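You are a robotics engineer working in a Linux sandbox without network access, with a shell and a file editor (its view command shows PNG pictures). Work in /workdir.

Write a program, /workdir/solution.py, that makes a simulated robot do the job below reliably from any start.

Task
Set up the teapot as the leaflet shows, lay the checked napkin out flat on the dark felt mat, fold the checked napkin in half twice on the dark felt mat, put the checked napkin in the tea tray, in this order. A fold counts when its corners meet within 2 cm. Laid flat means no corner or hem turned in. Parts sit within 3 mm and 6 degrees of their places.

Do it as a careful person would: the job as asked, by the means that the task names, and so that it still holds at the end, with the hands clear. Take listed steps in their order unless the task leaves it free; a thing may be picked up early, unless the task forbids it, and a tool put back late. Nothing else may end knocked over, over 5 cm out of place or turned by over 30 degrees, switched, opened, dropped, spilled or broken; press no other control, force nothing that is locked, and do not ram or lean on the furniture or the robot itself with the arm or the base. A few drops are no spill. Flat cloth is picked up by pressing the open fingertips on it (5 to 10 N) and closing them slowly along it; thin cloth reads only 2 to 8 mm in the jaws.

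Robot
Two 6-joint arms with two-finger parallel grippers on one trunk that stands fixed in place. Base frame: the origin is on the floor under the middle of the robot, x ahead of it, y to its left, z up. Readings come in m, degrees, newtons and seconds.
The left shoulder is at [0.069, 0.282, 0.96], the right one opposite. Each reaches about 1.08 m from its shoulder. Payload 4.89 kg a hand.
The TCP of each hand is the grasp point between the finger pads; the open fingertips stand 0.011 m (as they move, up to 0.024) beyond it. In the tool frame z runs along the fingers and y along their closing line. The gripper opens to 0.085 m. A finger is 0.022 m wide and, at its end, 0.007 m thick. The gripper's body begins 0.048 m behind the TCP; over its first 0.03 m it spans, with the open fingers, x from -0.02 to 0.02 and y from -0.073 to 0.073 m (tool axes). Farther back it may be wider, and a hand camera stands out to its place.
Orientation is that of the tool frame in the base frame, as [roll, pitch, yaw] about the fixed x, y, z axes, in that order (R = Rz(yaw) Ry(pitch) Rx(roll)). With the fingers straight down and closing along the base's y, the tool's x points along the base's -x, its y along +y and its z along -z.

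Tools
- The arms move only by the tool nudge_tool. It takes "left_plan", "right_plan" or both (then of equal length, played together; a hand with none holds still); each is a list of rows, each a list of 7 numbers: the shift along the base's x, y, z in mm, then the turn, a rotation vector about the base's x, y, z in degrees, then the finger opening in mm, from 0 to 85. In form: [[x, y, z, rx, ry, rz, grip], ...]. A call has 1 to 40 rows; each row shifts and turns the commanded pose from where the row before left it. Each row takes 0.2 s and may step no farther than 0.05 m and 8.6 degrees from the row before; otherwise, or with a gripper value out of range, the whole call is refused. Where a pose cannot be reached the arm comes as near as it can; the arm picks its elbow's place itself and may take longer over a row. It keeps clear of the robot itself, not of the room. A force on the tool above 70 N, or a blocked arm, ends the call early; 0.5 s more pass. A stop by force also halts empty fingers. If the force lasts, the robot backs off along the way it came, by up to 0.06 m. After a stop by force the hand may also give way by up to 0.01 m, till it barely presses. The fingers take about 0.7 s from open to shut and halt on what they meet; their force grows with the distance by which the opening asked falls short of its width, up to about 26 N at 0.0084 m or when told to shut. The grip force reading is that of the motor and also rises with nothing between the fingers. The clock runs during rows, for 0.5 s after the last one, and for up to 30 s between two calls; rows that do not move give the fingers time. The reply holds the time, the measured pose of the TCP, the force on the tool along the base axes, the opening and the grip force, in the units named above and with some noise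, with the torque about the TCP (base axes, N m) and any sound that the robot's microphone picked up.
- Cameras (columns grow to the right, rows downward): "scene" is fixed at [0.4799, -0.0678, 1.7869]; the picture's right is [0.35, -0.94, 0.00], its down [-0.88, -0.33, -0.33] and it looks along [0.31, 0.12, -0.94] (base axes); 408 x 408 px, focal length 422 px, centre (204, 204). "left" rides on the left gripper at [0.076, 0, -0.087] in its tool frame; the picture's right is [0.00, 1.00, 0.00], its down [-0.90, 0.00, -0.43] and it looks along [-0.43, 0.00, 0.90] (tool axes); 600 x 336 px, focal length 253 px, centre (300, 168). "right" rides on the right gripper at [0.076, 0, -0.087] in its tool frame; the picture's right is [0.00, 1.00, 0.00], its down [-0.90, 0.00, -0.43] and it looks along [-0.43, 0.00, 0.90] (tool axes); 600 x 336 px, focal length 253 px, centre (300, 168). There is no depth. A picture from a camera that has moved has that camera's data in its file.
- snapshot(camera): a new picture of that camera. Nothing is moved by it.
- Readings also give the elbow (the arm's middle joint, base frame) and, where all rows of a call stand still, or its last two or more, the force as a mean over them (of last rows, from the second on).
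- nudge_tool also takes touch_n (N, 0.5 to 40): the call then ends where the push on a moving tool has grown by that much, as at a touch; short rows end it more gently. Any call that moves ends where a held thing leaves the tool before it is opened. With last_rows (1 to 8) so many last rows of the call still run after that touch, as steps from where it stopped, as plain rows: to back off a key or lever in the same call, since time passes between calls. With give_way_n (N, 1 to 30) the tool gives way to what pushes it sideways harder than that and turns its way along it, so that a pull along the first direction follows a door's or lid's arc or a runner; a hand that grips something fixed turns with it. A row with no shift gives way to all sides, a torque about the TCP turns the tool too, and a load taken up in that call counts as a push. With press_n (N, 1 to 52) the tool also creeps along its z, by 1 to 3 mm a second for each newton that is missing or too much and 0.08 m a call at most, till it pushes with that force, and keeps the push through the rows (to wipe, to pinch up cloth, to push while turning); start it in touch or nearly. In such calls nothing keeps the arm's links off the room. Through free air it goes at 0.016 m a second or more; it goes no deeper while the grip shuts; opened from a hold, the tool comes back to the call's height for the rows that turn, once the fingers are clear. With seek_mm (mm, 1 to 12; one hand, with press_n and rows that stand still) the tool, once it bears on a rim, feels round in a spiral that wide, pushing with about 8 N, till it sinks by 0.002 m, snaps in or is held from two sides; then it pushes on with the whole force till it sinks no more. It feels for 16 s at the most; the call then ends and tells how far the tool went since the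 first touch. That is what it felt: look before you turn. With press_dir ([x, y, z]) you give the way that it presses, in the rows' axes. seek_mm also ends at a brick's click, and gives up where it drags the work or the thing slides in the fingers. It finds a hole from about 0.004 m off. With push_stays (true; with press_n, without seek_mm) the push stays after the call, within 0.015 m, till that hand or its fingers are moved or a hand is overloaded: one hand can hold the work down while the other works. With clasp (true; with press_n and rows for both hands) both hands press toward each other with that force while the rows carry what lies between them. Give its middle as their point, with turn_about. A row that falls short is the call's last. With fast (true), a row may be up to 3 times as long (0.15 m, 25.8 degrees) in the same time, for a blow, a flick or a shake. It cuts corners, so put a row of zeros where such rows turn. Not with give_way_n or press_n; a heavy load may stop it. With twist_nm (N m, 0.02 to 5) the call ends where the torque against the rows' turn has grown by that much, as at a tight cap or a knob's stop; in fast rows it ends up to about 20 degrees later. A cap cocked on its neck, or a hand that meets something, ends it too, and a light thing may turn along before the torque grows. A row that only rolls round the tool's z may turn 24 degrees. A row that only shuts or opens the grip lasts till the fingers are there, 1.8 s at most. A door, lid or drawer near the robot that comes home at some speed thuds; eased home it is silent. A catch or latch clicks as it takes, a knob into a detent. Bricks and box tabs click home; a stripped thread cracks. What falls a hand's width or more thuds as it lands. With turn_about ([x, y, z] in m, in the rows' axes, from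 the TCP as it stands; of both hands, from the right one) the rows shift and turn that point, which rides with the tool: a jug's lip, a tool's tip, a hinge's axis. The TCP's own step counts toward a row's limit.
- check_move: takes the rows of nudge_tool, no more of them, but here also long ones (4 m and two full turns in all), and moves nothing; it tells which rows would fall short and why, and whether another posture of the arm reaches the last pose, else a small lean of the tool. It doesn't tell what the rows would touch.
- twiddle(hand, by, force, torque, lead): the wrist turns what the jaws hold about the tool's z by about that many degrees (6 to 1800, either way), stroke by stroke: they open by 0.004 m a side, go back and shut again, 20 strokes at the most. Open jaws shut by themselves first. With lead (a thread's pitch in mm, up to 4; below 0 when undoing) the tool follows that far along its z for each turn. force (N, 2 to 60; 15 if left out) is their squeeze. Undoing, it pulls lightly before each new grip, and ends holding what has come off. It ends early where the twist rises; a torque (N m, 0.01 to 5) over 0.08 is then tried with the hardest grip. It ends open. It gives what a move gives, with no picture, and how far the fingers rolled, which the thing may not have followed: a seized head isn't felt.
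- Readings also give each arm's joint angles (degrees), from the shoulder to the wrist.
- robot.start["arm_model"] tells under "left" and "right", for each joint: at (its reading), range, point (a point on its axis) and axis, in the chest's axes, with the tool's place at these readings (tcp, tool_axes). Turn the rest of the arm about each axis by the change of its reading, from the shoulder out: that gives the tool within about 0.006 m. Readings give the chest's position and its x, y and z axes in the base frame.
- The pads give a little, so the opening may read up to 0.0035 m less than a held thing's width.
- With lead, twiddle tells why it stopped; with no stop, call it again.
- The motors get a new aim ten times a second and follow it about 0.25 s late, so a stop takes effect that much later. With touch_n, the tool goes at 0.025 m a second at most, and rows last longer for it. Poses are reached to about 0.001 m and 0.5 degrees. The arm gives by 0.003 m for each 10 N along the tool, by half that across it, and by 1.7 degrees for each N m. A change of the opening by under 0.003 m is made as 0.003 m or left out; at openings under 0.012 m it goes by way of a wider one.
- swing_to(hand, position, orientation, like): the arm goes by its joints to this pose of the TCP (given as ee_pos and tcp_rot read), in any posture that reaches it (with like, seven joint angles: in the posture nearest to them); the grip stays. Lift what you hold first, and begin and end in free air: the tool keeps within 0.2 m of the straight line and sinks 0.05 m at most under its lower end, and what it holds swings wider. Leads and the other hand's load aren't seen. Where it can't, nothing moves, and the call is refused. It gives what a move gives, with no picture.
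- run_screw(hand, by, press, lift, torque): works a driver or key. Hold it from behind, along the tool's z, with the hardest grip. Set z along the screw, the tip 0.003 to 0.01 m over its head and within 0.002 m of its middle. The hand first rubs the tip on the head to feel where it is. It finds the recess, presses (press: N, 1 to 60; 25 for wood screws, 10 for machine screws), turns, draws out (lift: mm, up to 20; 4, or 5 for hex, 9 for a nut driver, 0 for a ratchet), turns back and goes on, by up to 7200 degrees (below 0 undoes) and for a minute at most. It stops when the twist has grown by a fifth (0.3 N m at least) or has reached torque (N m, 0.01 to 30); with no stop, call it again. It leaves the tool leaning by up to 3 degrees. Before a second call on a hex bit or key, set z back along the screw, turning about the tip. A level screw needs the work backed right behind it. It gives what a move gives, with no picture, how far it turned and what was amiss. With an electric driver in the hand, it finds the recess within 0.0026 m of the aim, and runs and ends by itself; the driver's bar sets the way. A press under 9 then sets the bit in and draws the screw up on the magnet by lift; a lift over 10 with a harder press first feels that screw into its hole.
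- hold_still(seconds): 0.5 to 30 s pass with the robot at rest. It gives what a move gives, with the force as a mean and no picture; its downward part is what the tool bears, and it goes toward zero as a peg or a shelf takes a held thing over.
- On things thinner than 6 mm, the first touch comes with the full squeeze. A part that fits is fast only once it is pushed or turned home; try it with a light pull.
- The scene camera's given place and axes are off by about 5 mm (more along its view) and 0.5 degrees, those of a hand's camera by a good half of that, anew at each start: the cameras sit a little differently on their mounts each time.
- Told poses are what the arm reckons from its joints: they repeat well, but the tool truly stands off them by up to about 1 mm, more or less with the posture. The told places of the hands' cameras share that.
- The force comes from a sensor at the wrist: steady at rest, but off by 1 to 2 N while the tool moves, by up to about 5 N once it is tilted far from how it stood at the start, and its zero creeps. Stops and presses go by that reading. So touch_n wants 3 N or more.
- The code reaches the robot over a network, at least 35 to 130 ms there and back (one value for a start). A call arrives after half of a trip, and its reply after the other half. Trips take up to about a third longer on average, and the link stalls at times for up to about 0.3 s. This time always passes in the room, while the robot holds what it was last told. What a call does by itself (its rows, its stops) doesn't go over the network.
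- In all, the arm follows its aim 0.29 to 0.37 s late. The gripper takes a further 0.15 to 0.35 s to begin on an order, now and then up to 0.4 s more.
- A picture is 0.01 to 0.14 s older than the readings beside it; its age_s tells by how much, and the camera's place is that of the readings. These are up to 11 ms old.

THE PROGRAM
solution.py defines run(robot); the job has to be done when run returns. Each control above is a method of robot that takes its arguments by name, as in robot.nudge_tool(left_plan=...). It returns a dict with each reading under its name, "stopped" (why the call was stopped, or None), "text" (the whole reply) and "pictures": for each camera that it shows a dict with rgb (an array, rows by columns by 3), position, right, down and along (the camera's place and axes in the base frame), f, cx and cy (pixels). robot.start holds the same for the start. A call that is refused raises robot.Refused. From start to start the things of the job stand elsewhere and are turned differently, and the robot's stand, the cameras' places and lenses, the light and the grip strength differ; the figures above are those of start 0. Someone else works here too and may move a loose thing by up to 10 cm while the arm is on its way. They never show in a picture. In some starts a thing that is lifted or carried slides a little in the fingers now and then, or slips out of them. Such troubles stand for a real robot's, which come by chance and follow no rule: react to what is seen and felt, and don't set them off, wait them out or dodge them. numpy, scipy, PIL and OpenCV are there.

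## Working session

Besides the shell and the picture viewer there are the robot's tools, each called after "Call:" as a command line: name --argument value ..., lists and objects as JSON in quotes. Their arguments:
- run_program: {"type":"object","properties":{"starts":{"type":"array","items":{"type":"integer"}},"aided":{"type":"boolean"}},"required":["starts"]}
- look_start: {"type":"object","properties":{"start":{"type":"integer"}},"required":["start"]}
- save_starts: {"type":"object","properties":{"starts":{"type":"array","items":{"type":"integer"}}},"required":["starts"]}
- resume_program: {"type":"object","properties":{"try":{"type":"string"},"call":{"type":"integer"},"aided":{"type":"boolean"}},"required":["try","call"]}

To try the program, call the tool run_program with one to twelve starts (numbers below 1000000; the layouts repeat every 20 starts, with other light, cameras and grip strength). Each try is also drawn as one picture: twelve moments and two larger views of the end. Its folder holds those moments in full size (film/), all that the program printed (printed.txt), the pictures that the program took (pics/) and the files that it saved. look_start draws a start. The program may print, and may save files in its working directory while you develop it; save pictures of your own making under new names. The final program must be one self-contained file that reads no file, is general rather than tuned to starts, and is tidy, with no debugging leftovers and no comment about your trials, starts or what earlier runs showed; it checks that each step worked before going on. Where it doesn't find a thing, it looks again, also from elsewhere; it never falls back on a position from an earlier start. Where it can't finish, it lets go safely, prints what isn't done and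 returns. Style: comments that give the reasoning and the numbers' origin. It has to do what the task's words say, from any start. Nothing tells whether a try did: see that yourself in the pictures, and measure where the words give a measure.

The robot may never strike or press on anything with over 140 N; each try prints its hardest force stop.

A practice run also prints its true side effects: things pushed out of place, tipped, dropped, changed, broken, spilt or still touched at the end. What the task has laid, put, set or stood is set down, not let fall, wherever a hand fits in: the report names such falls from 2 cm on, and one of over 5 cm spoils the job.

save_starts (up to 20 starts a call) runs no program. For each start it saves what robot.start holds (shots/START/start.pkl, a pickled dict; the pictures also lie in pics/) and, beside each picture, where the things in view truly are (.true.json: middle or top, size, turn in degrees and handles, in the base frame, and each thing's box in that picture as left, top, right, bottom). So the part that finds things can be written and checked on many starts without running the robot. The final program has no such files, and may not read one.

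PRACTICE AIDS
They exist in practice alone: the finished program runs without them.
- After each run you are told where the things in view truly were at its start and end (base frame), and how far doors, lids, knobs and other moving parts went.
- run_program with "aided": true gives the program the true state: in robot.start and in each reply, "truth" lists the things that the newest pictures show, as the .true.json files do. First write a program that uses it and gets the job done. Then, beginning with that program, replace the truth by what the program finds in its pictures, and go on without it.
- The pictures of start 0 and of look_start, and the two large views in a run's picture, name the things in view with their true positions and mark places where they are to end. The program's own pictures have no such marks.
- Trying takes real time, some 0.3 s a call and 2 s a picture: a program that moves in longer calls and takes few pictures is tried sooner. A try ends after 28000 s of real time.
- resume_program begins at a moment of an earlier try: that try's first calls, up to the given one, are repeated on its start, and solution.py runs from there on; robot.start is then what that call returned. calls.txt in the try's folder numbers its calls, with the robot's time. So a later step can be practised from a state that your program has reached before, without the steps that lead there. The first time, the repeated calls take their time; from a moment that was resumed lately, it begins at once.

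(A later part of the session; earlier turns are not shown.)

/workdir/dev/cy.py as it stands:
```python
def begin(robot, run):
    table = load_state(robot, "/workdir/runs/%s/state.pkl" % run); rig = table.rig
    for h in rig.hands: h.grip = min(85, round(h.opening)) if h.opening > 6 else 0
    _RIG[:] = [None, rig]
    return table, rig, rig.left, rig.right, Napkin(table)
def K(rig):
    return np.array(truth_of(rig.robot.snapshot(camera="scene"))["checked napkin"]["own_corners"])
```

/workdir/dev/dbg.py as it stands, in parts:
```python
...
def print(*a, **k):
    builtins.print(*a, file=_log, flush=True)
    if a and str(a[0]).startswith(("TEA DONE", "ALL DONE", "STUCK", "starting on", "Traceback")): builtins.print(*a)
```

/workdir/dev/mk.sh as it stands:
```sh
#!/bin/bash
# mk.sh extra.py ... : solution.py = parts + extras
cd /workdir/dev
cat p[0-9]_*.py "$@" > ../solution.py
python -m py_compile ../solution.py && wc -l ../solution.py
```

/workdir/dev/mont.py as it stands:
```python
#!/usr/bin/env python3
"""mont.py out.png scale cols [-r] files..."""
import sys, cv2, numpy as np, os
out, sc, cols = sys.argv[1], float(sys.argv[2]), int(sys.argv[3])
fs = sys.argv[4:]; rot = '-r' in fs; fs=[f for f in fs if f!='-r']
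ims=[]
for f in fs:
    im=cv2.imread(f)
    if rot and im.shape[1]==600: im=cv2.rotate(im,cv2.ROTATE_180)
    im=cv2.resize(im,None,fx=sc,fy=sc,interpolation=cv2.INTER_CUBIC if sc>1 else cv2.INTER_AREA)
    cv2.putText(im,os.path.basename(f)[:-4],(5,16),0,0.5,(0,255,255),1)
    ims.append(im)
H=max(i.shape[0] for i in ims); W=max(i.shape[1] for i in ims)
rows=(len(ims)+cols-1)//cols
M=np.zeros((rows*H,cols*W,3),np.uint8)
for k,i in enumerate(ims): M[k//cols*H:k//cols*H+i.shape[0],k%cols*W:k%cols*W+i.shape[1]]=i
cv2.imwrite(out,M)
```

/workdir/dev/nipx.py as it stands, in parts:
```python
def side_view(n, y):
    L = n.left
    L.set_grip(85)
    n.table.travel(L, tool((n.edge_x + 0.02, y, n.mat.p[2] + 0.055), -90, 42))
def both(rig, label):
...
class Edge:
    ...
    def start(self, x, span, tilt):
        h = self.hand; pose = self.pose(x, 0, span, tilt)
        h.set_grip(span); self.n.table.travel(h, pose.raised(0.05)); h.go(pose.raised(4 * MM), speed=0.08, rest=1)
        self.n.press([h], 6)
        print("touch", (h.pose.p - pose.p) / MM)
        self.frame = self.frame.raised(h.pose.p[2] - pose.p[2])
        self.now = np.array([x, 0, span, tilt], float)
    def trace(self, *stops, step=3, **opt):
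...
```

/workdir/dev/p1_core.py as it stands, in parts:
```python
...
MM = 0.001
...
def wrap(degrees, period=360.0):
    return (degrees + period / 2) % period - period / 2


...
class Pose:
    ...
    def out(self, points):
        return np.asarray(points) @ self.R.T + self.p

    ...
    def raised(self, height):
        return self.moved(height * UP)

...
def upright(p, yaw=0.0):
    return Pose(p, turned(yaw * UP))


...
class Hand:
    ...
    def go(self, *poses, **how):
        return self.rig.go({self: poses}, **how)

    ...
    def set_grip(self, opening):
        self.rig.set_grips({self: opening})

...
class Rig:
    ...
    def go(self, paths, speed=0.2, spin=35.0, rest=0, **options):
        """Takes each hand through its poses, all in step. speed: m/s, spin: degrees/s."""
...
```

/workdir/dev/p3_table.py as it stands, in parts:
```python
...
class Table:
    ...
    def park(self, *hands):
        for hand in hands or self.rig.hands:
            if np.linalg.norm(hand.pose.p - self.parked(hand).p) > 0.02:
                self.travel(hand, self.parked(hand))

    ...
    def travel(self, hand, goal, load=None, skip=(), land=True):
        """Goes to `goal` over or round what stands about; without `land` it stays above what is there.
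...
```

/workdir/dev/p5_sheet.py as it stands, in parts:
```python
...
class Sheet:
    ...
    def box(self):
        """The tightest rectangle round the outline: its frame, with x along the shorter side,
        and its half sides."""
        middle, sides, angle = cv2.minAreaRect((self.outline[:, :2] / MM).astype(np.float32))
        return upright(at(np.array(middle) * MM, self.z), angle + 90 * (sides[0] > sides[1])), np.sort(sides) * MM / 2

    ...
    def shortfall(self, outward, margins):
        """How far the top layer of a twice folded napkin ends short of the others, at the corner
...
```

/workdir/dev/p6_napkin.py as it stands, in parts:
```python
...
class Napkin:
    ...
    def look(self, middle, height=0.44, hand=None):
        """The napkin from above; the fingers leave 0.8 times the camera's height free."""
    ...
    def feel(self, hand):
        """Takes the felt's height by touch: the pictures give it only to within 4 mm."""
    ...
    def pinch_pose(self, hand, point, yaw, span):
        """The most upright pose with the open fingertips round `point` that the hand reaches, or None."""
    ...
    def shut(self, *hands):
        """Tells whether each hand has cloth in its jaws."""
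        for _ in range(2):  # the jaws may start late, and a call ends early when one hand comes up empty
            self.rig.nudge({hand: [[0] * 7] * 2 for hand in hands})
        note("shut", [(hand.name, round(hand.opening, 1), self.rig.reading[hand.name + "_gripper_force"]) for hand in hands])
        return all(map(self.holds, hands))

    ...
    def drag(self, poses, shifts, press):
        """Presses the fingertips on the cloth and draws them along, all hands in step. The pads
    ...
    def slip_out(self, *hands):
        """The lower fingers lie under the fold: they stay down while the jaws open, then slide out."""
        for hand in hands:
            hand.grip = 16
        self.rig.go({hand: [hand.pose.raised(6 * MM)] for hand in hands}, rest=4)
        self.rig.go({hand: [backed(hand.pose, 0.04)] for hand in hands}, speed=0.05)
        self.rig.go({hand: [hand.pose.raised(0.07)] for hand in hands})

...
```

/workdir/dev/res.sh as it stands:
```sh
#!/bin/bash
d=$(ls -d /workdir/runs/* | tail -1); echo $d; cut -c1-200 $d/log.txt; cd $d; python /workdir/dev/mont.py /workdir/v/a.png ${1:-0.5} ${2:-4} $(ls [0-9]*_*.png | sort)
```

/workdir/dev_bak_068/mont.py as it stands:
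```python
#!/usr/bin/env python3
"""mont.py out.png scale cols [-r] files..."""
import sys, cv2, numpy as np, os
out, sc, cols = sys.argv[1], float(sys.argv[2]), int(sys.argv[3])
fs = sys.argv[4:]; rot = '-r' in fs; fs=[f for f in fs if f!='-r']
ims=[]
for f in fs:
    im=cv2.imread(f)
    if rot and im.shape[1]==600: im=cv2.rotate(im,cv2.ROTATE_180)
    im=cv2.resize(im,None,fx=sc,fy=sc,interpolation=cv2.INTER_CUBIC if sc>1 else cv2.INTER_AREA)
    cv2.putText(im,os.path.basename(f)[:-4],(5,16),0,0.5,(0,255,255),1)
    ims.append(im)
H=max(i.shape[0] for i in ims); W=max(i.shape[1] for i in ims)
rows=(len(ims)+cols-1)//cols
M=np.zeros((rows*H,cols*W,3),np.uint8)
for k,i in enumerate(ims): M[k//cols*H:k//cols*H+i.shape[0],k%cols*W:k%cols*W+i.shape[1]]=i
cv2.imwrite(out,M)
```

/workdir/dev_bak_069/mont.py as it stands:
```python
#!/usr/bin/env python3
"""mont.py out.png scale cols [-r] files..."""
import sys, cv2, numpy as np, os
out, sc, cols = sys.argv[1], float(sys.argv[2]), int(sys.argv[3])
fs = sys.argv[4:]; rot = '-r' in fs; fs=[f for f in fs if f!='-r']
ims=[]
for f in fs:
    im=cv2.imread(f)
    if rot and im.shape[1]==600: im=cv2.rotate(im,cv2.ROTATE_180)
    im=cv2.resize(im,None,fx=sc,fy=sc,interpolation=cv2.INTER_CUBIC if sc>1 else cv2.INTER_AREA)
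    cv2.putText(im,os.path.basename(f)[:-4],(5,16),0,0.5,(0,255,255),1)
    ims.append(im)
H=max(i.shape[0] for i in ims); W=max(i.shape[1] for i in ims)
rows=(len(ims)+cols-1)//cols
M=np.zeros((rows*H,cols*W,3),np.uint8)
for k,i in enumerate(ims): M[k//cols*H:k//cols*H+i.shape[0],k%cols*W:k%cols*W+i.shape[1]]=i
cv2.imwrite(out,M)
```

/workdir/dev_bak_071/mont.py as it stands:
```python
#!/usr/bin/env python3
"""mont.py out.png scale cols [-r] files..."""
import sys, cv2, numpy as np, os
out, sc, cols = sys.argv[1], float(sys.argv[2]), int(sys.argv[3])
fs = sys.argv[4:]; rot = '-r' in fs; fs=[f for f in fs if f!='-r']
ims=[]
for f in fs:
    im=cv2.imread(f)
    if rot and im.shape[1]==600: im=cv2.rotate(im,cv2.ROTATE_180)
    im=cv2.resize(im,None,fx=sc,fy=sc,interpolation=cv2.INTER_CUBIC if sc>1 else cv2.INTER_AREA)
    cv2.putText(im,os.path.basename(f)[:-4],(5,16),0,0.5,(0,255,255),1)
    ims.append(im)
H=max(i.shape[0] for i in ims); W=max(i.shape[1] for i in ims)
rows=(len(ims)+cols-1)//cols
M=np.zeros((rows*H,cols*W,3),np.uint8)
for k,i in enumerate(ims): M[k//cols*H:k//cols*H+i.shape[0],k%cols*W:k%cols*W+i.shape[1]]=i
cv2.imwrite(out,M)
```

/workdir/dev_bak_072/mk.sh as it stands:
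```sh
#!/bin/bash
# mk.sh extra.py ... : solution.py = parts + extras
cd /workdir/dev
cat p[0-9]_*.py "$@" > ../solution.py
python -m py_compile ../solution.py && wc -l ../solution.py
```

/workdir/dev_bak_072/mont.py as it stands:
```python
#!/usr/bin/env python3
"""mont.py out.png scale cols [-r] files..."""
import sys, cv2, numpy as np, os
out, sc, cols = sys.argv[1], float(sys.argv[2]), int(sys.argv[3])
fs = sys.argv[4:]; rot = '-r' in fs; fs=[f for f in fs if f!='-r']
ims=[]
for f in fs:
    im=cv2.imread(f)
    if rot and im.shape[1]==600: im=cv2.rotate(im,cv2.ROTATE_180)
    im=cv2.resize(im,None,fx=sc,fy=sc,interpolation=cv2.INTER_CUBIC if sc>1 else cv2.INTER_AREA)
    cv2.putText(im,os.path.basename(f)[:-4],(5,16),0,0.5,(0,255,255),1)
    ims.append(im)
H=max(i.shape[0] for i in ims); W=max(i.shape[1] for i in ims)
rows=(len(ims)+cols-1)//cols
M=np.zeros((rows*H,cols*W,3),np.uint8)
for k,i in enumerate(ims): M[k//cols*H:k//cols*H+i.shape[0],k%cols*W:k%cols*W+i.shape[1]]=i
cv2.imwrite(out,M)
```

View /workdir/v/a.png

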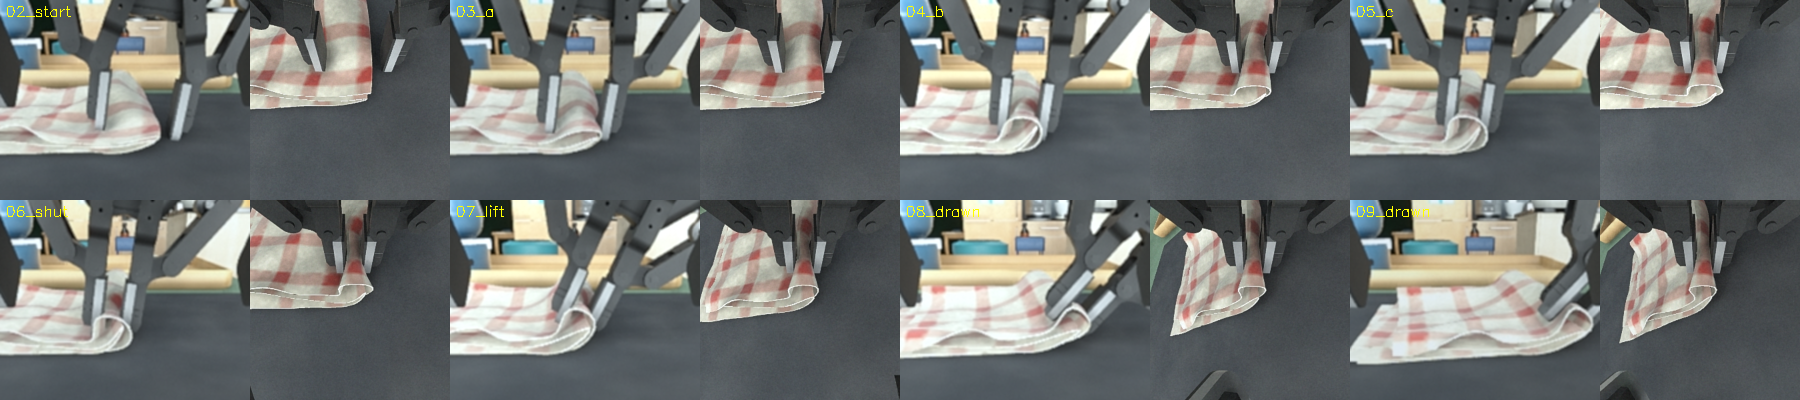

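```bash
cd /workdir/dev; cat >> nipx.py <<'EOF'
def prestroke(n, sheet, by):
    R = n.right
    frame = upright(sheet.box()[0].p, wrap(sheet.box()[0].yaw, 90))
    pose = n.pinch_pose(R, frame.out((0.025, 0, 0)), frame.yaw, 60)
    R.set_grip(60); n.table.travel(R, pose.raised(0.05))
    n.drag({R: pose.raised(4 * MM)}, {R: by * MM * frame.R[:, 0]}, 3)
EOF
cat > e11.py <<'EOF'
RUN = "075_start55"
def run(robot):
    import traceback
    try:
        table, rig, L, R, n = begin(robot, RUN)
        n.feel(R); n.margins = np.array([14.3, 25.5]) * MM
        sheet = n.look(n.mat.p - (0, 0.04, 0), 0.29)
        for k in range(4):
            sheet.shortfall(45, n.margins)
            table.park(L)
            Kk = K(rig); by = (Kk[:, 0].max() - Kk[2, 0]) / MM + 5
            print("by", by)
            if by > 2: prestroke(n, sheet, by)
            sheet = n.look(sheet.middle, 0.29, R)
            e = Edge(n, sheet)
            side_view(n, e.frame.p[1] + 0.11)
            e.start(-6, 32, 11); both(rig, "start")
            e.trace((8.5, 0.6, 13, 11)); both(rig, "c")
            e.trace((15, 2, 0, 11), step=30); R.go(R.pose.raised(3 * MM)); n.shut(R); both(rig, "shut")
            e.now[1] += 3
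            e.trace((-12, 6, 0, 40)); both(rig, "drawn")
            n.slip_out(R)
            table.park(L)
            sheet = n.look(sheet.middle, 0.29, R)
    except Exception:
        print(traceback.format_exc())
EOF
./mk.sh dbg.py cy.py nipx.py e11.py; grep margins ../runs/075_start55/log.txt
```

```text
2264 ../solution.py
margins [14.42   14.1266]
margins [25.605  26.1666]
```

Call:
resume_program --try "075_start55" --call 389 --aided true

```text
start 55: the program ran to its end; ended at 1030 s after 161 calls; force stops 0; side effects: none; picture: runs/079_start55/film.png
truly, at the start (base frame, m): tealight glass middle [0.823, 0.168, 0.749], turned 99.0 degrees; tealight middle [0.924, -0.092, 0.751], turned -139.0 degrees; warmer cross middle [0.67, 0.049, 0.75], turned -171.0 degrees; teapot middle [0.916, 0.046, 0.781], turned 89.0 degrees; tea infuser middle [0.794, 0.083, 0.773], turned 12.0 degrees; teapot lid middle [0.716, -0.102, 0.759], turned -150.0 degrees; checked napkin middle [0.833, 0.335, 0.758], its own corners [[0.843, 0.445, 0.741], [0.804, 0.326, 0.743], [0.809, 0.24, 0.741], [0.897, 0.381, 0.741]], 30% lying open; dark felt mat top [0.828, 0.02, 0.743], turned 180.0 degrees; tea tray top [0.843, -0.31, 0.746], turned 180.0 degrees; tea tray middle [0.843, -0.31, 0.752], turned -90.0 degrees; tea warmer middle [0.971, -0.31, 0.768], turned -90.0 degrees
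truly, at the end (base frame, m): tealight glass middle [0.97, -0.31, 0.758], turned 53.0 degrees; tealight middle [0.97, -0.311, 0.764], turned 161.0 degrees; warmer cross middle [0.97, -0.311, 0.789], turned 180.0 degrees; teapot middle [0.97, -0.31, 0.834], turned -89.0 degrees; tea infuser middle [0.97, -0.311, 0.852], turned -10.0 degrees; teapot lid middle [0.97, -0.311, 0.891], turned -166.0 degrees; checked napkin middle [0.737, -0.029, 0.747], its own corners [[0.798, 0.043, 0.745], [0.801, 0.028, 0.745], [0.797, 0.034, 0.746], [0.793, 0.04, 0.744]], 26% lying open; dark felt mat top [0.828, 0.02, 0.743], turned 180.0 degrees; tea tray top [0.843, -0.31, 0.746], turned 180.0 degrees; tea tray middle [0.843, -0.31, 0.752], turned -90.0 degrees; tea warmer middle [0.971, -0.31, 0.768], turned -90.0 degrees; tea set leaflet middle [1.155, 0.098, 0.873], turned -89.0 degrees
```

```bash
cd /workdir/dev; ./res.sh
```

```text
/workdir/runs/079_start55
feel right 742.318 743.246 [-0.7 -0.7  3.3] 0.0
01look t 796.8 open 0.27 top 0.775 K [[903, 32, 746], [903, 13, 744], [896, 19, 747], [894, 31, 744]] near 10.0 all 20.0
short [ 4.3085 -0.795 ] 0.335
by 12.000000000000007
02look t 811.2 open 0.26 top 0.774 K [[903, 32, 746], [903, 14, 744], [901, 22, 746], [894, 31, 744]] near 9.0 all 19.0
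touch [ 0.2512  0.1568 -1.1175]
3 start w 31.6 top 0.776 [[903, 32, 746], [903, 14, 744], [901, 22, 746], [894, 31, 744]] D 19.0 [-0.6 -0.1  2.4]
4 c w 13.6 top 0.778 [[903, 32, 746], [905, 14, 745], [900, 23, 746], [895, 31, 744]] D 20.0 [-2.8 -0.1  3.7]
shut [('right', 3.1, 8.9)]
5 shut w 3.1 top 0.789 [[903, 32, 746], [905, 15, 745], [901, 23, 746], [895, 31, 744]] D 19.0 [1.5 0.3 4.7]
6 drawn w 3.1 top 0.789 [[879, 35, 746], [880, 18, 745], [875, 25, 746], [873, 33, 744]] D 17.0 [-0.1  0.2 -0.1]
07look t 854.9 open 0.26 top 0.782 K [[879, 35, 746], [880, 18, 745], [875, 25, 746], [873, 33, 744]] near 9.0 all 17.0
short [ 2.5218 -3.1533] 0.348
by 10.000000000000004
08look t 868.9 open 0.26 top 0.779 K [[879, 35, 746], [883, 19, 745], [883, 26, 745], [873, 33, 744]] near 7.0 all 17.0
touch [ 0.3875 -0.1687  0.1825]
9 start w 32.5 top 0.779 [[879, 35, 746], [883, 19, 745], [883, 26, 745], [873, 33, 744]] D 17.0 [-0.4 -0.4  0.5]
10 c w 12.7 top 0.781 [[879, 35, 746], [883, 19, 745], [883, 26, 745], [873, 33, 744]] D 17.0 [ 0.  -0.3 -0.1]
shut [('right', 3.7, 17.8)]
11 shut w 3.7 top 0.78 [[879, 35, 746], [883, 18, 745], [882, 25, 745], [872, 33, 744]] D 19.0 [-0.7  0.3 -0.6]
12 drawn w 3.1 top 0.78 [[852, 37, 746], [856, 21, 745], [854, 28, 745], [847, 35, 744]] D 17.0 [-0.3  0.1 -0.3]
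13look t 916.3 open 0.25 top 0.779 K [[853, 37, 746], [856, 21, 745], [854, 28, 745], [847, 35, 744]] near 7.0 all 17.0
short [ 1.5461 -4.4271] 0.349
by 7.000000000000002
14look t 929.8 open 0.25 top 0.778 K [[853, 37, 745], [857, 21, 745], [858, 28, 744], [847, 35, 744]] near 7.0 all 17.0
touch [ 0.5295 -0.3179 -0.5175]
15 start w 31.9 top 0.778 [[853, 37, 746], [857, 21, 745], [858, 28, 744], [847, 35, 744]] D 17.0 [-0.2  0.1  1. ]
16 c w 11.5 top 0.777 [[853, 37, 745], [857, 22, 745], [857, 28, 745], [847, 35, 744]] D 16.0 [-1.4 -0.2  0.5]
shut [('right', 2.8, 44.8)]
17 shut w 2.8 top 0.778 [[852, 37, 745], [857, 22, 745], [855, 28, 745], [847, 35, 744]] D 16.0 [-0.7  0.3 -0.2]
18 drawn w 2.8 top 0.779 [[826, 40, 745], [829, 25, 745], [826, 31, 746], [821, 38, 744]] D 15.0 [ 0.4  0.  -0.4]
19look t 973.0 open 0.26 top 0.776 K [[826, 40, 745], [828, 25, 745], [825, 32, 746], [821, 38, 744]] near 8.0 all 15.0
short [ 2.38   -4.6974] 0.349
by 8.000000000000004
20look t 986.5 open 0.27 top 0.776 K [[826, 40, 745], [829, 25, 745], [829, 31, 745], [821, 38, 744]] near 6.0 all 15.0
touch [ 0.349  -0.0137  0.5825]
21 start w 31.9 top 0.776 [[826, 40, 745], [829, 25, 745], [829, 31, 745], [821, 38, 744]] D 15.0 [-0.7  0.2  1.4]
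22 c w 11.5 top 0.777 [[826, 40, 745], [829, 25, 745], [829, 31, 745], [821, 38, 744]] D 15.0 [-1.2  0.   0.6]
shut [('right', 2.8, 44.5)]
23 shut w 2.8 top 0.778 [[825, 40, 745], [828, 26, 745], [826, 31, 745], [820, 38, 744]] D 14.0 [-0.9  0.  -0.1]
24 drawn w 2.5 top 0.781 [[798, 43, 745], [801, 28, 745], [797, 34, 746], [793, 40, 744]] D 15.0 [ 0.4 -0.2 -0.2]
25look t 1029.8 open 0.26 top 0.777 K [[798, 43, 745], [801, 28, 745], [797, 34, 746], [793, 40, 744]] near 7.0 all 15.0
```

View /workdir/v/a.png

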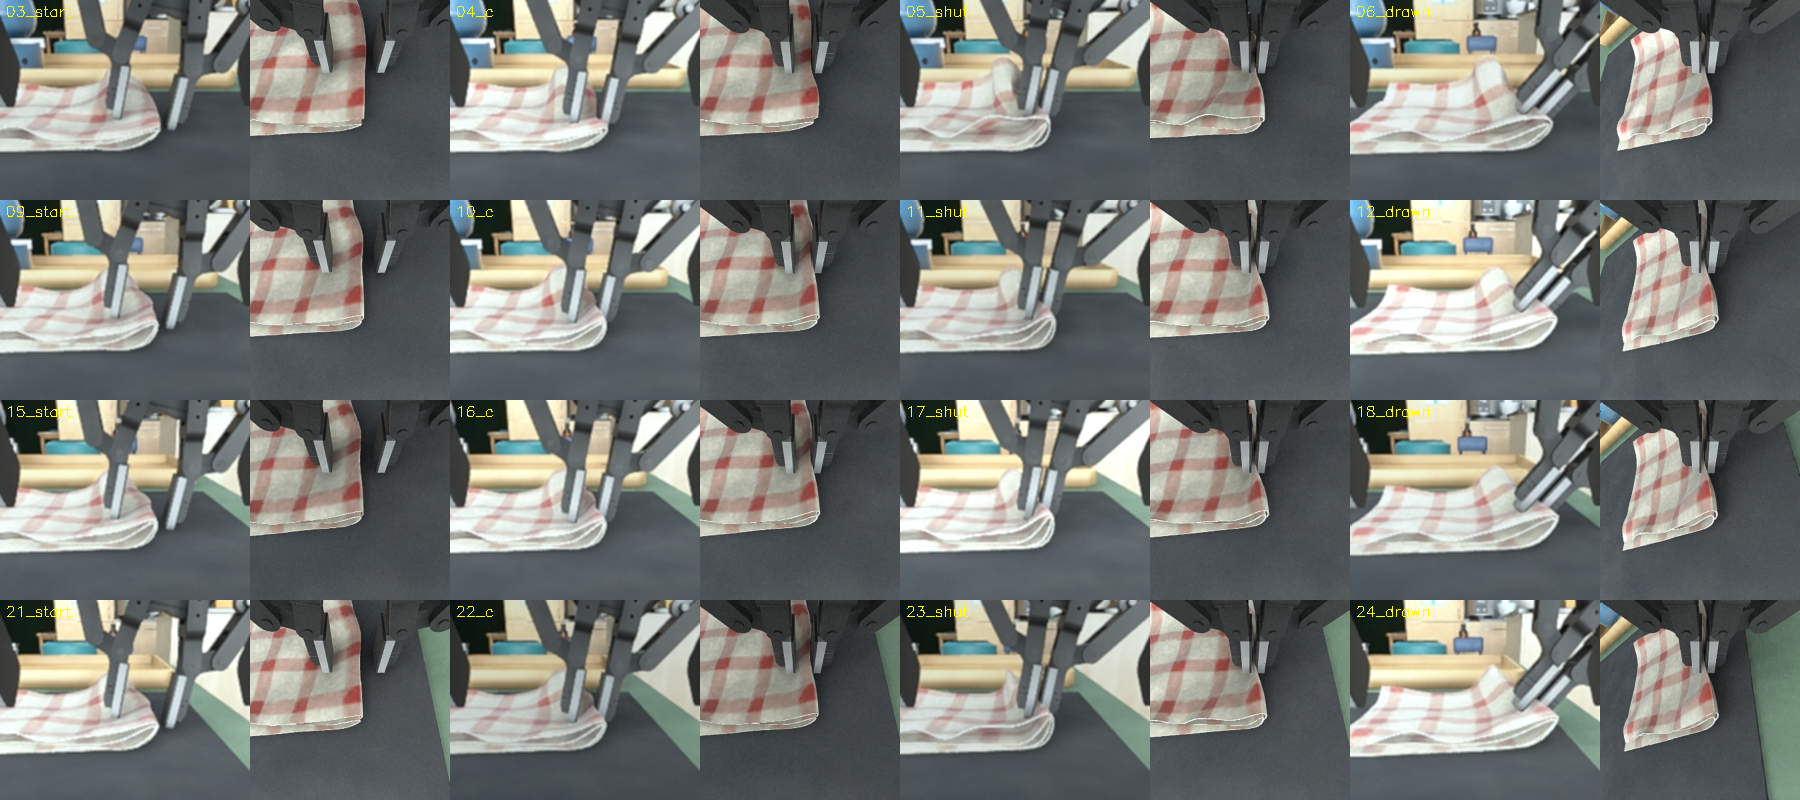

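```bash
cd /workdir/dev; cat f3.py f2.py; python f3.py 072; python f3.py 075
```

```text
import re,ast,glob,sys,numpy as np
# final corner offsets after fold 2, in the mat's frame; corners named by (half: lower/upper at fold 2, layer: low/top at fold 1)
np.set_printoptions(suppress=True,precision=0,linewidth=200)
rows=[]
for f in sorted(sum([glob.glob(f'/workdir/runs/{r}_*/log.txt') for r in sys.argv[1:]],[])):
    L=open(f).read().split('\n'); st=None
    for i,l in enumerate(L):
        m=re.match(r'(\d+)(\w+) t ([\d.]+) .*?K (\[\[.*?\]\])( tips (\[\[.*?\]\]))?',l)
        if not m: continue
        K=np.array(ast.literal_eval(m[4]),float)
        if m[2]=='close': Kc=K
        if m[2]=='look' and st is None: Kf=K
        if m[2]=='f2':
            T=np.array(ast.literal_eval(m[6]),float); a=T[0]-T[1]; a[2]=0; a/=np.linalg.norm(a); b=np.array([a[1],-a[0],0])
            o=np.argsort(Kc@b); idx=[]
            for pair in (o[:2],o[2:]):   # near half (ends on top), far half (trails, ends below)
                mv=(Kc-Kf)[pair]@a; top,low=pair[np.argsort(mv)]; idx+= [low,top]
            pre=[(Kc[idx[1]]-Kc[idx[0]]),(Kc[idx[3]]-Kc[idx[2]])]; pre=[(p@b,p@a,p[2]) for p in pre]
            st=1; name=f.split('/')[-2].replace('_start','/')+'#'+m[1]
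        elif m[2]=='look' and st:
            st=None
            P=K[idx]; D=np.linalg.norm(P[:,None]-P,axis=2).max()
            if D<30:
                Q=P-P.mean(0); Q[:,2]=P[:,2]-744; rows.append(Q); print(name.ljust(10),'D',round(D),'nearLow nearTop farLow farTop',*Q,' pre',*np.array(pre))
rows=np.array(rows); np.set_printoptions(precision=1); print(rows.mean(0)); print(rows.std(0))
import re,ast,glob,sys,numpy as np,cv2,os
ims=[]
for f in sorted(sum([glob.glob(f'/workdir/runs/{r}_*/log.txt') for r in sys.argv[1:]],[])):
    L=open(f).read().split('\n'); last=None; edge=None;Kf=None;K=None
    for i,l in enumerate(L):
        m=re.match(r'(\d+)(\w+) t ([\d.]+) .*?K (\[\[.*?\]\])( tips (\[\[.*?\]\]))?',l)
        if l.startswith('edge left'): edge=l[10:]
        if l.startswith('shut'): w=re.findall(r"'(\w+)', ([\d.]+), ([\d.]+)",l)
        if not m: continue
        K=np.array(ast.literal_eval(m[4]),float)
        if m[2]=='close': Kc=K
        if m[2]=='look': Kf=K
        if m[2] in('f2','f2no'):
            T=np.array(ast.literal_eval(m[6]),float); a=T[0]-T[1]; a[2]=0; a/=np.linalg.norm(a); b=np.array([-a[1],a[0],0])
            # which are lower: unmoved by the draw-back
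            o=np.argsort(Kc@b); out=[]
            for pair in (o[:2],o[2:]):
                mv=(Kc-Kf)[pair]@a; top,low=pair[np.argsort(mv)]
                out.append((int((Kf[low]-Kf[top])@a),int((Kc[low]-Kc[top])@a),int((K[low]-Kc[low])@b),int((K[top]-Kc[top])@b)))
            res=''
            for l2 in L[i:i+8]:
                if l2.startswith('folded?'): res=l2[8:24]
            name=f.split('/')[-2].replace('_start','/')
            print(name,m[1],m[2],'(prot0,prot,dlow,dtop)',out,'edge',edge[:22],w[::-1][0][1:],res)
            im=cv2.imread(os.path.dirname(f)+f'/{m[1]}{m[2]}.png')[40:220]; cv2.putText(im,name+' '+m[1]+' w'+w[::-1][0][1]+' '+res[1:6],(5,172),0,0.6,(0,255,255),1); ims.append(im)
c=5; M=np.zeros((180*((len(ims)+c-1)//c),400*c,3),np.uint8)
for k,im in enumerate(ims): M[k//c*180:k//c*180+180,k%c*400:k%c*400+400]=im
cv2.imwrite('/workdir/v/a.png',M)
072/30#19  D 13 nearLow nearTop farLow farTop [4. 4. 0.] [-8.  1.  0.] [ 4. -5.  1.] [-0. -1.  7.]  pre [ 8. -2.  5.] [ 4. -3.  6.]
072/31#39  D 16 nearLow nearTop farLow farTop [6. 3. 2.] [-6.  2.  0.] [8. 1. 4.] [-6. -7.  5.]  pre [ 2. -5.  3.] [-6. -0.  1.]
072/34#19  D 10 nearLow nearTop farLow farTop [-2.  0.  0.] [2. 0. 1.] [ 4. -3.  1.] [-4.  3.  4.]  pre [-6.  3. -1.] [-1. -1.  1.]
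072/36#19  D 16 nearLow nearTop farLow farTop [-0.  9.  0.] [-4. -2. -1.] [ 4. -2.  3.] [ 0. -6.  6.]  pre [6. 1. 5.] [-2. -3.  1.]
072/37#18  D 11 nearLow nearTop farLow farTop [2. 7. 1.] [-2. -3.  0.] [ 4. -3.  2.] [-2. -1.  8.]  pre [ 6. -3.  1.] [-2. -1.  6.]
072/38#37  D 18 nearLow nearTop farLow farTop [2. 9. 2.] [-4.  6.  0.] [ 4. -9.  1.] [-2. -5. 12.]  pre [ 9. -5. 13.] [-4. -5. 12.]
072/39#18  D 14 nearLow nearTop farLow farTop [3. 7. 1.] [-5.  2.  0.] [ 2. -6.  1.] [ 0. -4.  9.]  pre [ 9. -5. 11.] [ 5. -1.  4.]
072/42#24  D 14 nearLow nearTop farLow farTop [2. 6. 0.] [-4. -0.  0.] [ 3. -2.  0.] [-1. -2. 11.]  pre [ 6. -1.  1.] [ 1. -3.  8.]
072/49#20  D 12 nearLow nearTop farLow farTop [2. 6. 0.] [-4.  2.  0.] [ 4. -4.  3.] [-2. -4.  4.]  pre [ 7. -0.  4.] [ 2. -3.  1.]
[[ 1.9  5.8  0.7]
 [-3.9  1.   0. ]
 [ 3.9 -3.7  1.8]
 [-1.9 -3.   7.3]]
[[2.2 2.7 0.8]
 [2.7 2.5 0.5]
 [1.4 2.7 1.2]
 [2.  2.9 2.7]]
075/40#18  D 19 nearLow nearTop farLow farTop [1. 9. 0.] [-4. -5.  0.] [2. 6. 0.] [ 1. -9.  6.]  pre [ 6. -3.  0.] [-1. -2.  8.]
075/40#86  D 27 nearLow nearTop farLow farTop [ 2. 11.  3.] [ -5. -12.   2.] [ 6. 10.  2.] [-3. -8. 20.]  pre [ 6. -1.  6.] [-9. -5. 14.]
075/43#20  D 13 nearLow nearTop farLow farTop [3. 3. 0.] [-5.  3.  0.] [4. 1. 1.] [-3. -7.  6.]  pre [ 6. -1.  1.] [ 0. -2.  4.]
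075/43#82  D 13 nearLow nearTop farLow farTop [5. 5. 0.] [-5.  0.  0.] [-3. -1.  7.] [ 3. -4.  9.]  pre [ 7. -4.  4.] [ 1. -0. -1.]
075/46#41  D 10 nearLow nearTop farLow farTop [3. 4. 0.] [-3. -0.  0.] [ 4. -1.  3.] [-3. -2.  5.]  pre [ 3. -3.  3.] [-5. -4.  2.]
075/46#71  D 19 nearLow nearTop farLow farTop [4. 5. 4.] [-6.  8.  2.] [ 2. -6.  6.] [ 0. -7. 11.]  pre [10.  3.  2.] [ 4. -6.  9.]
075/48#18  D 16 nearLow nearTop farLow farTop [5. 3. 1.] [-6.  0.  0.] [ 6. -6.  1.] [-4.  2. 10.]  pre [ 6. -5.  1.] [ 4. -3. 10.]
075/48#63  D 24 nearLow nearTop farLow farTop [-5.  4.  0.] [5. 6. 4.] [ 4. -2.  8.] [-4. -7. 21.]  pre [-11.  -1. -10.] [ 1. -3.  9.]
075/48#93  D 21 nearLow nearTop farLow farTop [2. 5. 1.] [-6.  7.  5.] [ 6. -2. 13.] [ -0. -10.  15.]  pre [-0. -3.  0.] [-7. -1.  1.]
075/50#20  D 20 nearLow nearTop farLow farTop [3. 8. 1.] [-5.  5.  0.] [ 5. -2.  1.] [ -2. -10.   9.]  pre [ 5. -1.  1.] [ 5. -3.  9.]
075/50#67  D 12 nearLow nearTop farLow farTop [4. 1. 0.] [-4.  3.  1.] [-4. -5.  4.] [4. 0. 1.]  pre [-1. -6.  0.] [ 7.  9. -1.]
075/51#18  D 18 nearLow nearTop farLow farTop [3. 7. 0.] [-5.  5.  0.] [  3. -11.   1.] [-2. -2.  9.]  pre [ 7. -2.  6.] [ 2. -1.  9.]
075/51#47  D 17 nearLow nearTop farLow farTop [ 5. -0.  0.] [-6.  2.  0.] [ 4. -0.  1.] [-4. -0. 15.]  pre [7. 2. 0.] [ 7. -2.  8.]
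075/53#18  D 11 nearLow nearTop farLow farTop [0. 4. 0.] [-6. -1.  0.] [ 6. -2.  0.] [-0. -2.  5.]  pre [ 4. -2.  1.] [-2. -4.  1.]
075/54#20  D 12 nearLow nearTop farLow farTop [2. 4. 1.] [-3.  4.  0.] [ 4. -6.  1.] [-2. -2.  8.]  pre [ 6. -1.  5.] [0. 0. 6.]
075/54#51  D 11 nearLow nearTop farLow farTop [-2. -1.  0.] [1. 2. 2.] [ 4. -2.  2.] [-4.  0. 10.]  pre [-8. -1. -6.] [-3. -2.  7.]
075/55#20  D 20 nearLow nearTop farLow farTop [4. 8. 2.] [-5.  7.  0.] [  4. -11.   0.] [-3. -5.  3.]  pre [ 9. -5. 15.] [-0. -1.  1.]
075/55#44  D 19 nearLow nearTop farLow farTop [-6.  2.  0.] [5. 7. 0.] [ 3. -4.  1.] [-2. -4. 14.]  pre [-9. -1. -3.] [ 2. -5. 12.]
075/64#23  D 24 nearLow nearTop farLow farTop [ 2. 12.  2.] [-4.  5.  0.] [ 0. -5.  3.] [  2. -12.   2.]  pre [16. -6. 10.] [ 1.  1. -1.]
075/64#82  D 13 nearLow nearTop farLow farTop [ 3. -1.  3.] [-5.  4.  0.] [ 5. -0.  4.] [-3. -2. 11.]  pre [-8. -4.  3.] [-5. -3.  3.]
[[ 1.9  4.6  0.9]
 [-3.6  2.4  0.8]
 [ 3.2 -2.5  3. ]
 [-1.5 -4.6  9.5]]
[[3.  3.6 1.2]
 [3.3 4.6 1.4]
 [2.7 4.7 3.2]
 [2.3 4.  5.3]]
```

```bash
cd /workdir/dev; cat > f8.py <<'EOF'
import re,ast,glob,sys,numpy as np
np.set_printoptions(suppress=True,precision=1,linewidth=200)
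rows=[]
for f in sorted(sum([glob.glob(f'/workdir/runs/{r}_*/log.txt') for r in sys.argv[1:]],[])):
    L=open(f).read().split('\n'); st=None
    for i,l in enumerate(L):
        m=re.match(r'(\d+)(\w+) t ([\d.]+) .*?K (\[\[.*?\]\])( tips (\[\[.*?\]\]))?( w (\[.*?\]))?',l)
        if not m: continue
        K=np.array(ast.literal_eval(m[4]),float)
        if m[2]=='close': Kc=K
        if m[2]=='look' and st is None: Kf=K
        if m[2]=='f2':
            T=np.array(ast.literal_eval(m[6]),float); a=T[0]-T[1]; a[2]=0; span=np.linalg.norm(a); a/=span; b=np.array([a[1],-a[0],0])
            o=np.argsort(Kc@b); idx=[]
            for pair in (o[:2],o[2:]):
                mv=(Kc-Kf)[pair]@a; top,low=pair[np.argsort(mv)]; idx+= [low,top]
            P0=Kc[idx]; near=P0[:2].mean(0); far=P0[2:].mean(0)
            off=((near+far)/2-T[0])@b; tilt=(near-far)@a
            P1=K[idx]; moved=(P1-P0)@b; movea=(P1-P0)@a
            st=1; name=f.split('/')[-2].replace('_start','/')+'#'+m[1]; w=m[8]
        elif m[2]=='drape' and st:
            Td=np.array(ast.literal_eval(m[6]),float); Pd=K[idx]; wd=m[8]
            hang=(Pd[:2].mean(0)-Pd[2:].mean(0))
        elif m[2]=='look' and st:
            st=None
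            P=K[idx]; D=np.linalg.norm(P[:,None]-P,axis=2).max()
            if D<30:
                sk=P[:2].mean(0)-P[2:].mean(0)
                rows.append((sk[1],tilt,sk[0],off,hang[1],hang[2]))
                print(name.ljust(10),'skew %.1f'%sk[1],'pred %.1f'%tilt,'hang',hang,'len %.1f off %.1f'%(sk[0],off),'span',round(span),w,wd,'moved',moved,movea,'dz',Td[0,2]-Td[1,2],'spand',round(np.linalg.norm(Td[0]-Td[1])))
rows=np.array(rows); np.set_printoptions(precision=2); print(rows.mean(0),rows.std(0)); print(np.corrcoef(rows.T))
EOF
python f8.py 072 075
```

```text
072/30#19  skew 5.5 pred -1.2 hang [-22.5   8.   -2. ] len -4.0 off -0.6 span 118 [2.5, 2.0] [2.5, 2.0] moved [ 19.1  16.1 -12.6 -15.1] [-1.4 -2.5 -5.  -1.9] dz -2.0 spand 118
072/31#39  skew 5.5 pred -1.4 hang [-8.5  7.  -6.5] len -1.0 off -2.2 span 118 [2.5, 1.9] [2.5, 1.5] moved [ 18.4  17.7 -15.8 -18.9] [-0.6 -1.2 -1.1 -3.6] dz -1.0 spand 118
072/34#19  skew 0.0 pred -1.1 hang [-14.    2.5  -4. ] len 0.0 off -1.7 span 119 [5.5, 2.9] [5.1, 2.5] moved [ 16.9  19.3 -12.4 -11. ] [ 2.2  3.9 -1.5 -1.7] dz -1.0 spand 119
072/36#19  skew 7.5 pred -1.8 hang [-41.5   9.    0.5] len -5.0 off -0.5 span 119 [2.8, 1.6] [2.8, 1.6] moved [ 17.7  16.7 -14.5 -13.1] [-1.2 -3.2 -2.7 -2.9] dz -3.0 spand 120
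072/37#18  skew 4.0 pred -3.6 hang [-21.5   7.5  -3.5] len -1.0 off -1.8 span 117 [3.1, 2.0] [3.1, 2.0] moved [ 17.9  15.6 -14.1 -14.1] [ 1.8 -0.1  1.4  1.4] dz 1.0 spand 116
072/38#37  skew 14.5 pred -2.0 hang [-26.   21.   -6.5] len -1.0 off 0.1 span 118 [4.1, 1.7] [4.1, 1.7] moved [ 15.6  13.4 -17.2 -14.2] [-0.3 -0.7 -1.   0.1] dz 0.0 spand 118
072/39#18  skew 9.5 pred -3.9 hang [-28.  18.  -8.] len -2.0 off -2.1 span 117 [2.7, 1.6] [2.7, 1.6] moved [ 16.9  16.1 -13.  -15. ] [-1.7 -2.4 -1.5 -0.6] dz -2.0 spand 118
072/42#24  skew 5.0 pred -4.9 hang [-10.   7.  -8.] len -2.0 off -2.5 span 116 [3.5, 1.6] [3.5, 1.6] moved [ 16.5  15.5 -12.9 -13.4] [ 2.  -1.4 -1.7  0.5] dz 0.0 spand 116
072/49#20  skew 9.0 pred 1.4 hang [-27.   13.5  -6. ] len -2.0 off 0.8 span 117 [3.6, 2.0] [3.2, 2.0] moved [ 18.9  17.2 -13.9 -15.3] [ 3.8  2.8 -0.6 -0.3] dz -1.0 spand 117
075/40#18  skew 3.5 pred -4.7 hang [-39.    4.5 -11.5] len -3.0 off 0.1 span 119 [1.2, 1.5] [1.2, 1.5] moved [ 17.7  17.1 -16.9 -16.9] [-0.3 -5.3 -4.6 -4.6] dz -1.0 spand 119
075/40#86  skew -1.5 pred 1.2 hang [-27.5  12.   -4.5] len -3.0 off -0.2 span 118 [2.0, 2.0] [2.0, 2.0] moved [ 17.6  15.5 -17.6 -18.3] [ 2.4  1.7 -3.9 -6. ] dz -1.0 spand 118
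075/43#20  skew 6.0 pred -3.5 hang [-12.5   8.5  -5. ] len -1.5 off 0.8 span 117 [3.3, 2.0] [2.6, 2.0] moved [ 18.1  15.9 -15.1 -15.9] [ 3.2  2.7 -2.1 -2.7] dz -2.0 spand 117
075/43#82  skew 5.0 pred -5.2 hang [-31.    9.5  -7.5] len 0.0 off -1.3 span 119 [3.3, 2.0] [3.3, 1.7] moved [ 19.7  16.8 -15.  -14.1] [ 6.   4.9 -0.8  1.3] dz -2.0 spand 119
075/46#41  skew 3.5 pred -6.5 hang [-29.5   8.5  -3.5] len -0.5 off 1.0 span 118 [4.7, 1.5] [4.7, 1.5] moved [ 15.8  12.3 -15.9 -13.1] [ 1.3  2.4 -2.7 -3. ] dz -1.0 spand 118
075/46#71  skew 13.0 pred -6.2 hang [-30.5  17.5  -6.5] len -3.0 off -0.7 span 114 [3.6, 1.5] [2.1, 1.5] moved [ 22.9  21.3 -14.8 -16.1] [8.4 7.1 0.8 2.3] dz -1.0 spand 114
075/48#18  skew 3.5 pred -4.4 hang [-15.5   8.   -5.5] len -1.5 off -2.9 span 114 [2.4, 1.6] [2.4, 1.6] moved [ 20.1  18.6 -12.8 -14.7] [ 2.5  1.2 -0.3  2. ] dz -1.0 spand 115
075/48#63  skew 9.5 pred -3.9 hang [-47.   17.  -12.5] len 0.0 off -2.5 span 116 [2.0, 1.6] [2.0, 1.6] moved [ 19.5  23.2 -11.2 -14.7] [4.8 6.7 2.3 1.9] dz -1.0 spand 117
075/48#93  skew 12.0 pred 2.2 hang [-26.   14.5  -3. ] len -5.0 off -1.1 span 116 [3.6, 1.6] [3.6, 1.6] moved [ 19.   18.3 -14.6 -12.9] [ 5.4  6.1  3.5 -1.7] dz 0.0 spand 116
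075/50#20  skew 12.5 pred -2.5 hang [-11.5  20.5  -7. ] len -2.5 off -2.4 span 117 [2.3, 1.6] [2.3, 1.6] moved [ 15.9  16.5 -10.9 -16.3] [ 2.7  1.9 -2.5  0.9] dz 0.0 spand 117
075/50#67  skew 4.5 pred 3.1 hang [-10.    6.   -4.5] len 1.0 off -0.6 span 118 [2.3, 2.3] [2.3, 2.3] moved [ 14.1  13.7 -18.8 -20.2] [-1.4  2.2  3.9  4.1] dz 0.0 spand 117
075/51#18  skew 12.5 pred -5.7 hang [-29.   17.5  -5.5] len -1.5 off -1.3 span 113 [4.1, 1.6] [4.1, 1.6] moved [ 18.   15.7 -10.2 -12.3] [ 3.6  1.7 -3.5 -2.6] dz -2.0 spand 113
075/51#47  skew 1.0 pred -3.9 hang [-29.   15.   -4.5] len -0.5 off -2.0 span 116 [2.4, 1.9] [2.4, 1.9] moved [ 18.8  17.2 -10.6 -14.9] [3.9 1.3 0.3 0.7] dz 1.0 spand 117
075/53#18  skew 3.5 pred -4.1 hang [-10.5   7.5  -2.5] len -5.0 off 1.2 span 118 [2.9, 1.7] [2.9, 1.7] moved [ 16.4  15.  -17.  -15.5] [0.7 0.9 0.  1.3] dz -1.0 spand 117
075/54#20  skew 8.0 pred -1.0 hang [-18.5  13.   -4.5] len -1.5 off 2.4 span 117 [5.1, 1.6] [4.7, 1.6] moved [ 16.2  13.2 -16.6 -16.8] [ 3.2  2.3 -1.  -2.4] dz 0.0 spand 117
075/54#51  skew 1.5 pred 0.8 hang [-19.    2.5  -2.5] len -0.5 off 3.7 span 115 [2.7, 2.3] [2.7, 2.3] moved [  9.8  16.3 -17.4 -16.6] [-1.6  3.1 -1.5 -0.9] dz 0.0 spand 115
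075/55#20  skew 15.5 pred -4.2 hang [-16.5  17.5  -5.5] len -1.0 off 2.9 span 115 [2.8, 1.5] [2.5, 1.5] moved [ 15.   12.8 -17.  -18.4] [3.1 2.4 0.5 0.6] dz -1.0 spand 115
075/55#44  skew 8.5 pred -5.2 hang [-32.    9.5  -9. ] len -1.0 off -0.6 span 116 [2.5, 1.9] [2.5, 1.9] moved [ 17.   19.9 -13.5 -15.6] [ 4.   6.8 -2.  -1.2] dz 0.0 spand 117
075/64#23  skew 17.0 pred -10.3 hang [-35.5  14.   -2. ] len -2.0 off 4.5 span 117 [3.6, 1.7] [3.6, 1.7] moved [ 15.2  11.1 -18.6 -17.8] [4.2 1.4 0.8 1.3] dz 1.0 spand 116
075/64#82  skew 2.5 pred 1.2 hang [-17.    4.5  -1. ] len -2.0 off 2.5 span 117 [2.8, 2.5] [2.8, 2.5] moved [  7.8  13.5 -17.6 -15.1] [-0.7  3.3  6.   4.1] dz 2.0 spand 119
[ 6.97 -2.8  -1.79 -0.25 11.07 -5.24] [4.75 2.97 1.52 1.94 5.25 2.86]
[[ 1.   -0.35 -0.14  0.17  0.75 -0.16]
 [-0.35  1.   -0.06 -0.01 -0.24  0.27]
 [-0.14 -0.06  1.   -0.06 -0.08 -0.33]
 [ 0.17 -0.01 -0.06  1.   -0.12  0.44]
 [ 0.75 -0.24 -0.08 -0.12  1.   -0.28]
 [-0.16  0.27 -0.33  0.44 -0.28  1.  ]]
```

```bash
cd /workdir/dev; python f2.py 075 | cut -c1-190; cd ../runs; python ../dev/mont.py /workdir/v/a.png 0.75 6 075_start55/18close.png 075_start55/20f2.png 075_start55/21f2.png 075_start55/22drape.png 075_start55/23look.png 075_start55/17look.png  075_start53/16close.png 075_start53/18f2.png 075_start53/19f2.png 075_start53/20drape.png 075_start53/21look.png 075_start53/15look.png 072_start34/17close.png 072_start34/19f2.png 072_start34/20f2.png 072_start34/21drape.png 072_start34/22look.png 072_start34/16look.png
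```

```text
075/40 18 f2 (prot0,prot,dlow,dtop) [(0, 2, 16, 16), (1, 2, -17, -17)] edge [-0.8901 -0.4304  0.71 ('1.2', '39.7') [0.1427 0.1484] 
075/40 86 f2 (prot0,prot,dlow,dtop) [(3, 5, 17, 18), (0, 1, -17, -15)] edge [-0.6597  0.0064  0.28 ('2.0', '39.8') [0.1428 0.1484] 
075/43 20 f2 (prot0,prot,dlow,dtop) [(1, 2, 15, 15), (0, 0, -18, -15)] edge [0.2272 1.1208 2.3141] ('3.3', '37.9') [0.1376 0.1591] 
075/43 41 f2no (prot0,prot,dlow,dtop) [(1, 3, 13, 13), (1, 4, -20, -16)] edge [-1.9329 -1.3077 -0.84 ('3.3', '37.1') [0.1415 0.2601] 
075/43 82 f2 (prot0,prot,dlow,dtop) [(0, 0, 14, 14), (2, 4, -19, -16)] edge [-3.1343 -2.8395 -2.60 ('3.3', '37.5') [0.1437 0.1451] 
075/46 18 f2no (prot0,prot,dlow,dtop) [(0, 1, 15, 16), (-2, 0, -19, -17)] edge [-1.3414 -1.0429 -0.74 ('3.6', '13.2') [0.1429 0.2718] 
075/46 41 f2 (prot0,prot,dlow,dtop) [(1, 3, 15, 13), (0, 3, -15, -12)] edge [-0.2195  0.4086  1.38 ('4.7', '4.9') [0.1471 0.1474] 
075/46 71 f2 (prot0,prot,dlow,dtop) [(2, 6, 14, 16), (-4, -3, -22, -21)] edge [1.0585 3.4784 5.7714] ('3.6', '4.7') [0.1428 0.1512] 
075/47 18 f2no (prot0,prot,dlow,dtop) [(-1, -1, 1, 0), (3, 5, -1, -1)] edge [-4.3927 -4.2554 -3.92 ('0.0', '18.0') [0.1483 0.277 ] 
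075/47 43 f2no (prot0,prot,dlow,dtop) [(2, 2, 0, 0), (1, 1, 0, 0)] edge [-4.3231 -3.9709 -3.55 ('0.0', '18.4') [0.1411 0.2782] 
075/47 49 f2no (prot0,prot,dlow,dtop) [(2, 2, 2, 3), (2, 2, -2, -2)] edge [-4.7974 -4.5225 -4.31 ('0.0', '13.5') [0.1483 0.2637] 
075/47 74 f2no (prot0,prot,dlow,dtop) [(2, 2, 0, 2), (-1, -1, -1, -1)] edge [-4.0655 -3.3216 -2.75 ('0.0', '19.2') [0.1445 0.2807] 
075/47 80 f2no (prot0,prot,dlow,dtop) [(3, 4, 2, 1), (-3, -3, -2, -2)] edge [-4.1968 -3.4085 -2.80 ('0.0', '18.4') [0.1464 0.2738] 
075/48 18 f2 (prot0,prot,dlow,dtop) [(2, 3, 12, 14), (3, 5, -20, -18)] edge [1.9576 2.7927 3.3432] ('2.4', '33.4') [0.1414 0.1555] 
075/48 63 f2 (prot0,prot,dlow,dtop) [(0, 2, 11, 14), (0, 0, -23, -19)] edge [-0.1983  0.3151  0.61 ('2.0', '40.8') [0.1416 0.1469] 
075/48 93 f2 (prot0,prot,dlow,dtop) [(0, 0, 14, 12), (2, 2, -18, -18)] edge [-1.0299  0.0717  0.45 ('3.6', '16.6') [0.147  0.1485] 
075/50 20 f2 (prot0,prot,dlow,dtop) [(1, 3, 10, 16), (0, 1, -15, -16)] edge [-0.9329 -0.631   0.71 ('2.3', '35.1') [0.1387 0.155 ] 
075/50 67 f2 (prot0,prot,dlow,dtop) [(-10, -8, 18, 20), (4, 5, -14, -13)] edge [-2.3832 -1.9076 -1.08 ('2.3', '37.4') [0.1418 0.1471] 
075/51 18 f2 (prot0,prot,dlow,dtop) [(0, 0, 10, 12), (1, 1, -17, -15)] edge [1.2166 2.0489 3.0546] ('4.1', '5.3') [0.1458 0.1503] 
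075/51 47 f2 (prot0,prot,dlow,dtop) [(0, 2, 10, 14), (-1, -1, -18, -17)] edge [0.3337 0.957  1.2584] ('2.4', '28.6') [0.1391 0.1521] 
075/51 78 f2 (prot0,prot,dlow,dtop) [(0, 0, 13, 16), (0, 0, -23, -22)] edge [1.8869 2.1972 2.4417] ('2.7', '6.1') [0.1845 0.1897] 
075/53 18 f2 (prot0,prot,dlow,dtop) [(1, 4, 17, 15), (0, 1, -16, -14)] edge [0.7089 1.0139 1.5173] ('2.9', '37.8') [0.1435 0.1438] 
075/53 54 f2no (prot0,prot,dlow,dtop) [(2, 3, 5, 5), (2, 3, -13, -12)] edge [0.6299 0.9933 1.54  ] ('0.0', '30.8') [0.142 0.272] 0.
075/54 20 f2 (prot0,prot,dlow,dtop) [(-1, 0, 16, 16), (0, 0, -16, -13)] edge [-0.8772 -0.3682  0.52 ('5.1', '5.3') [0.1444 0.1468] 
075/54 51 f2 (prot0,prot,dlow,dtop) [(0, 2, 17, 16), (0, 0, -9, -16)] edge [0.0069 1.3993 3.2987] ('2.7', '38.7') [0.1422 0.1437] 
075/55 20 f2 (prot0,prot,dlow,dtop) [(0, 1, 16, 18), (4, 5, -14, -12)] edge [0.3199 0.5642 0.9231] ('2.8', '44.9') [0.1409 0.1497] 
075/55 44 f2 (prot0,prot,dlow,dtop) [(1, 4, 13, 15), (0, 0, -17, -19)] edge [0.8003 1.2012 2.1246] ('2.5', '44.2') [0.1441 0.1473] 
075/64 23 f2 (prot0,prot,dlow,dtop) [(-1, 0, 18, 17), (4, 6, -15, -11)] edge [0.8548 1.5604 2.306 ] ('3.6', '25.1') [0.1432 0.1575] 
075/64 76 f2no (prot0,prot,dlow,dtop) [(0, 0, 0, -1), (0, 2, -14, -9)] edge [-0.8329  0.0643  1.20 ('0.0', '20.0') [0.1431 0.2757] 
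075/64 82 f2 (prot0,prot,dlow,dtop) [(-2, -2, 15, 17), (-4, -4, -13, -7)] edge [-1.0133 -0.2044  1.07 ('2.8', '25.2') [0.1407 0.1468] 
```

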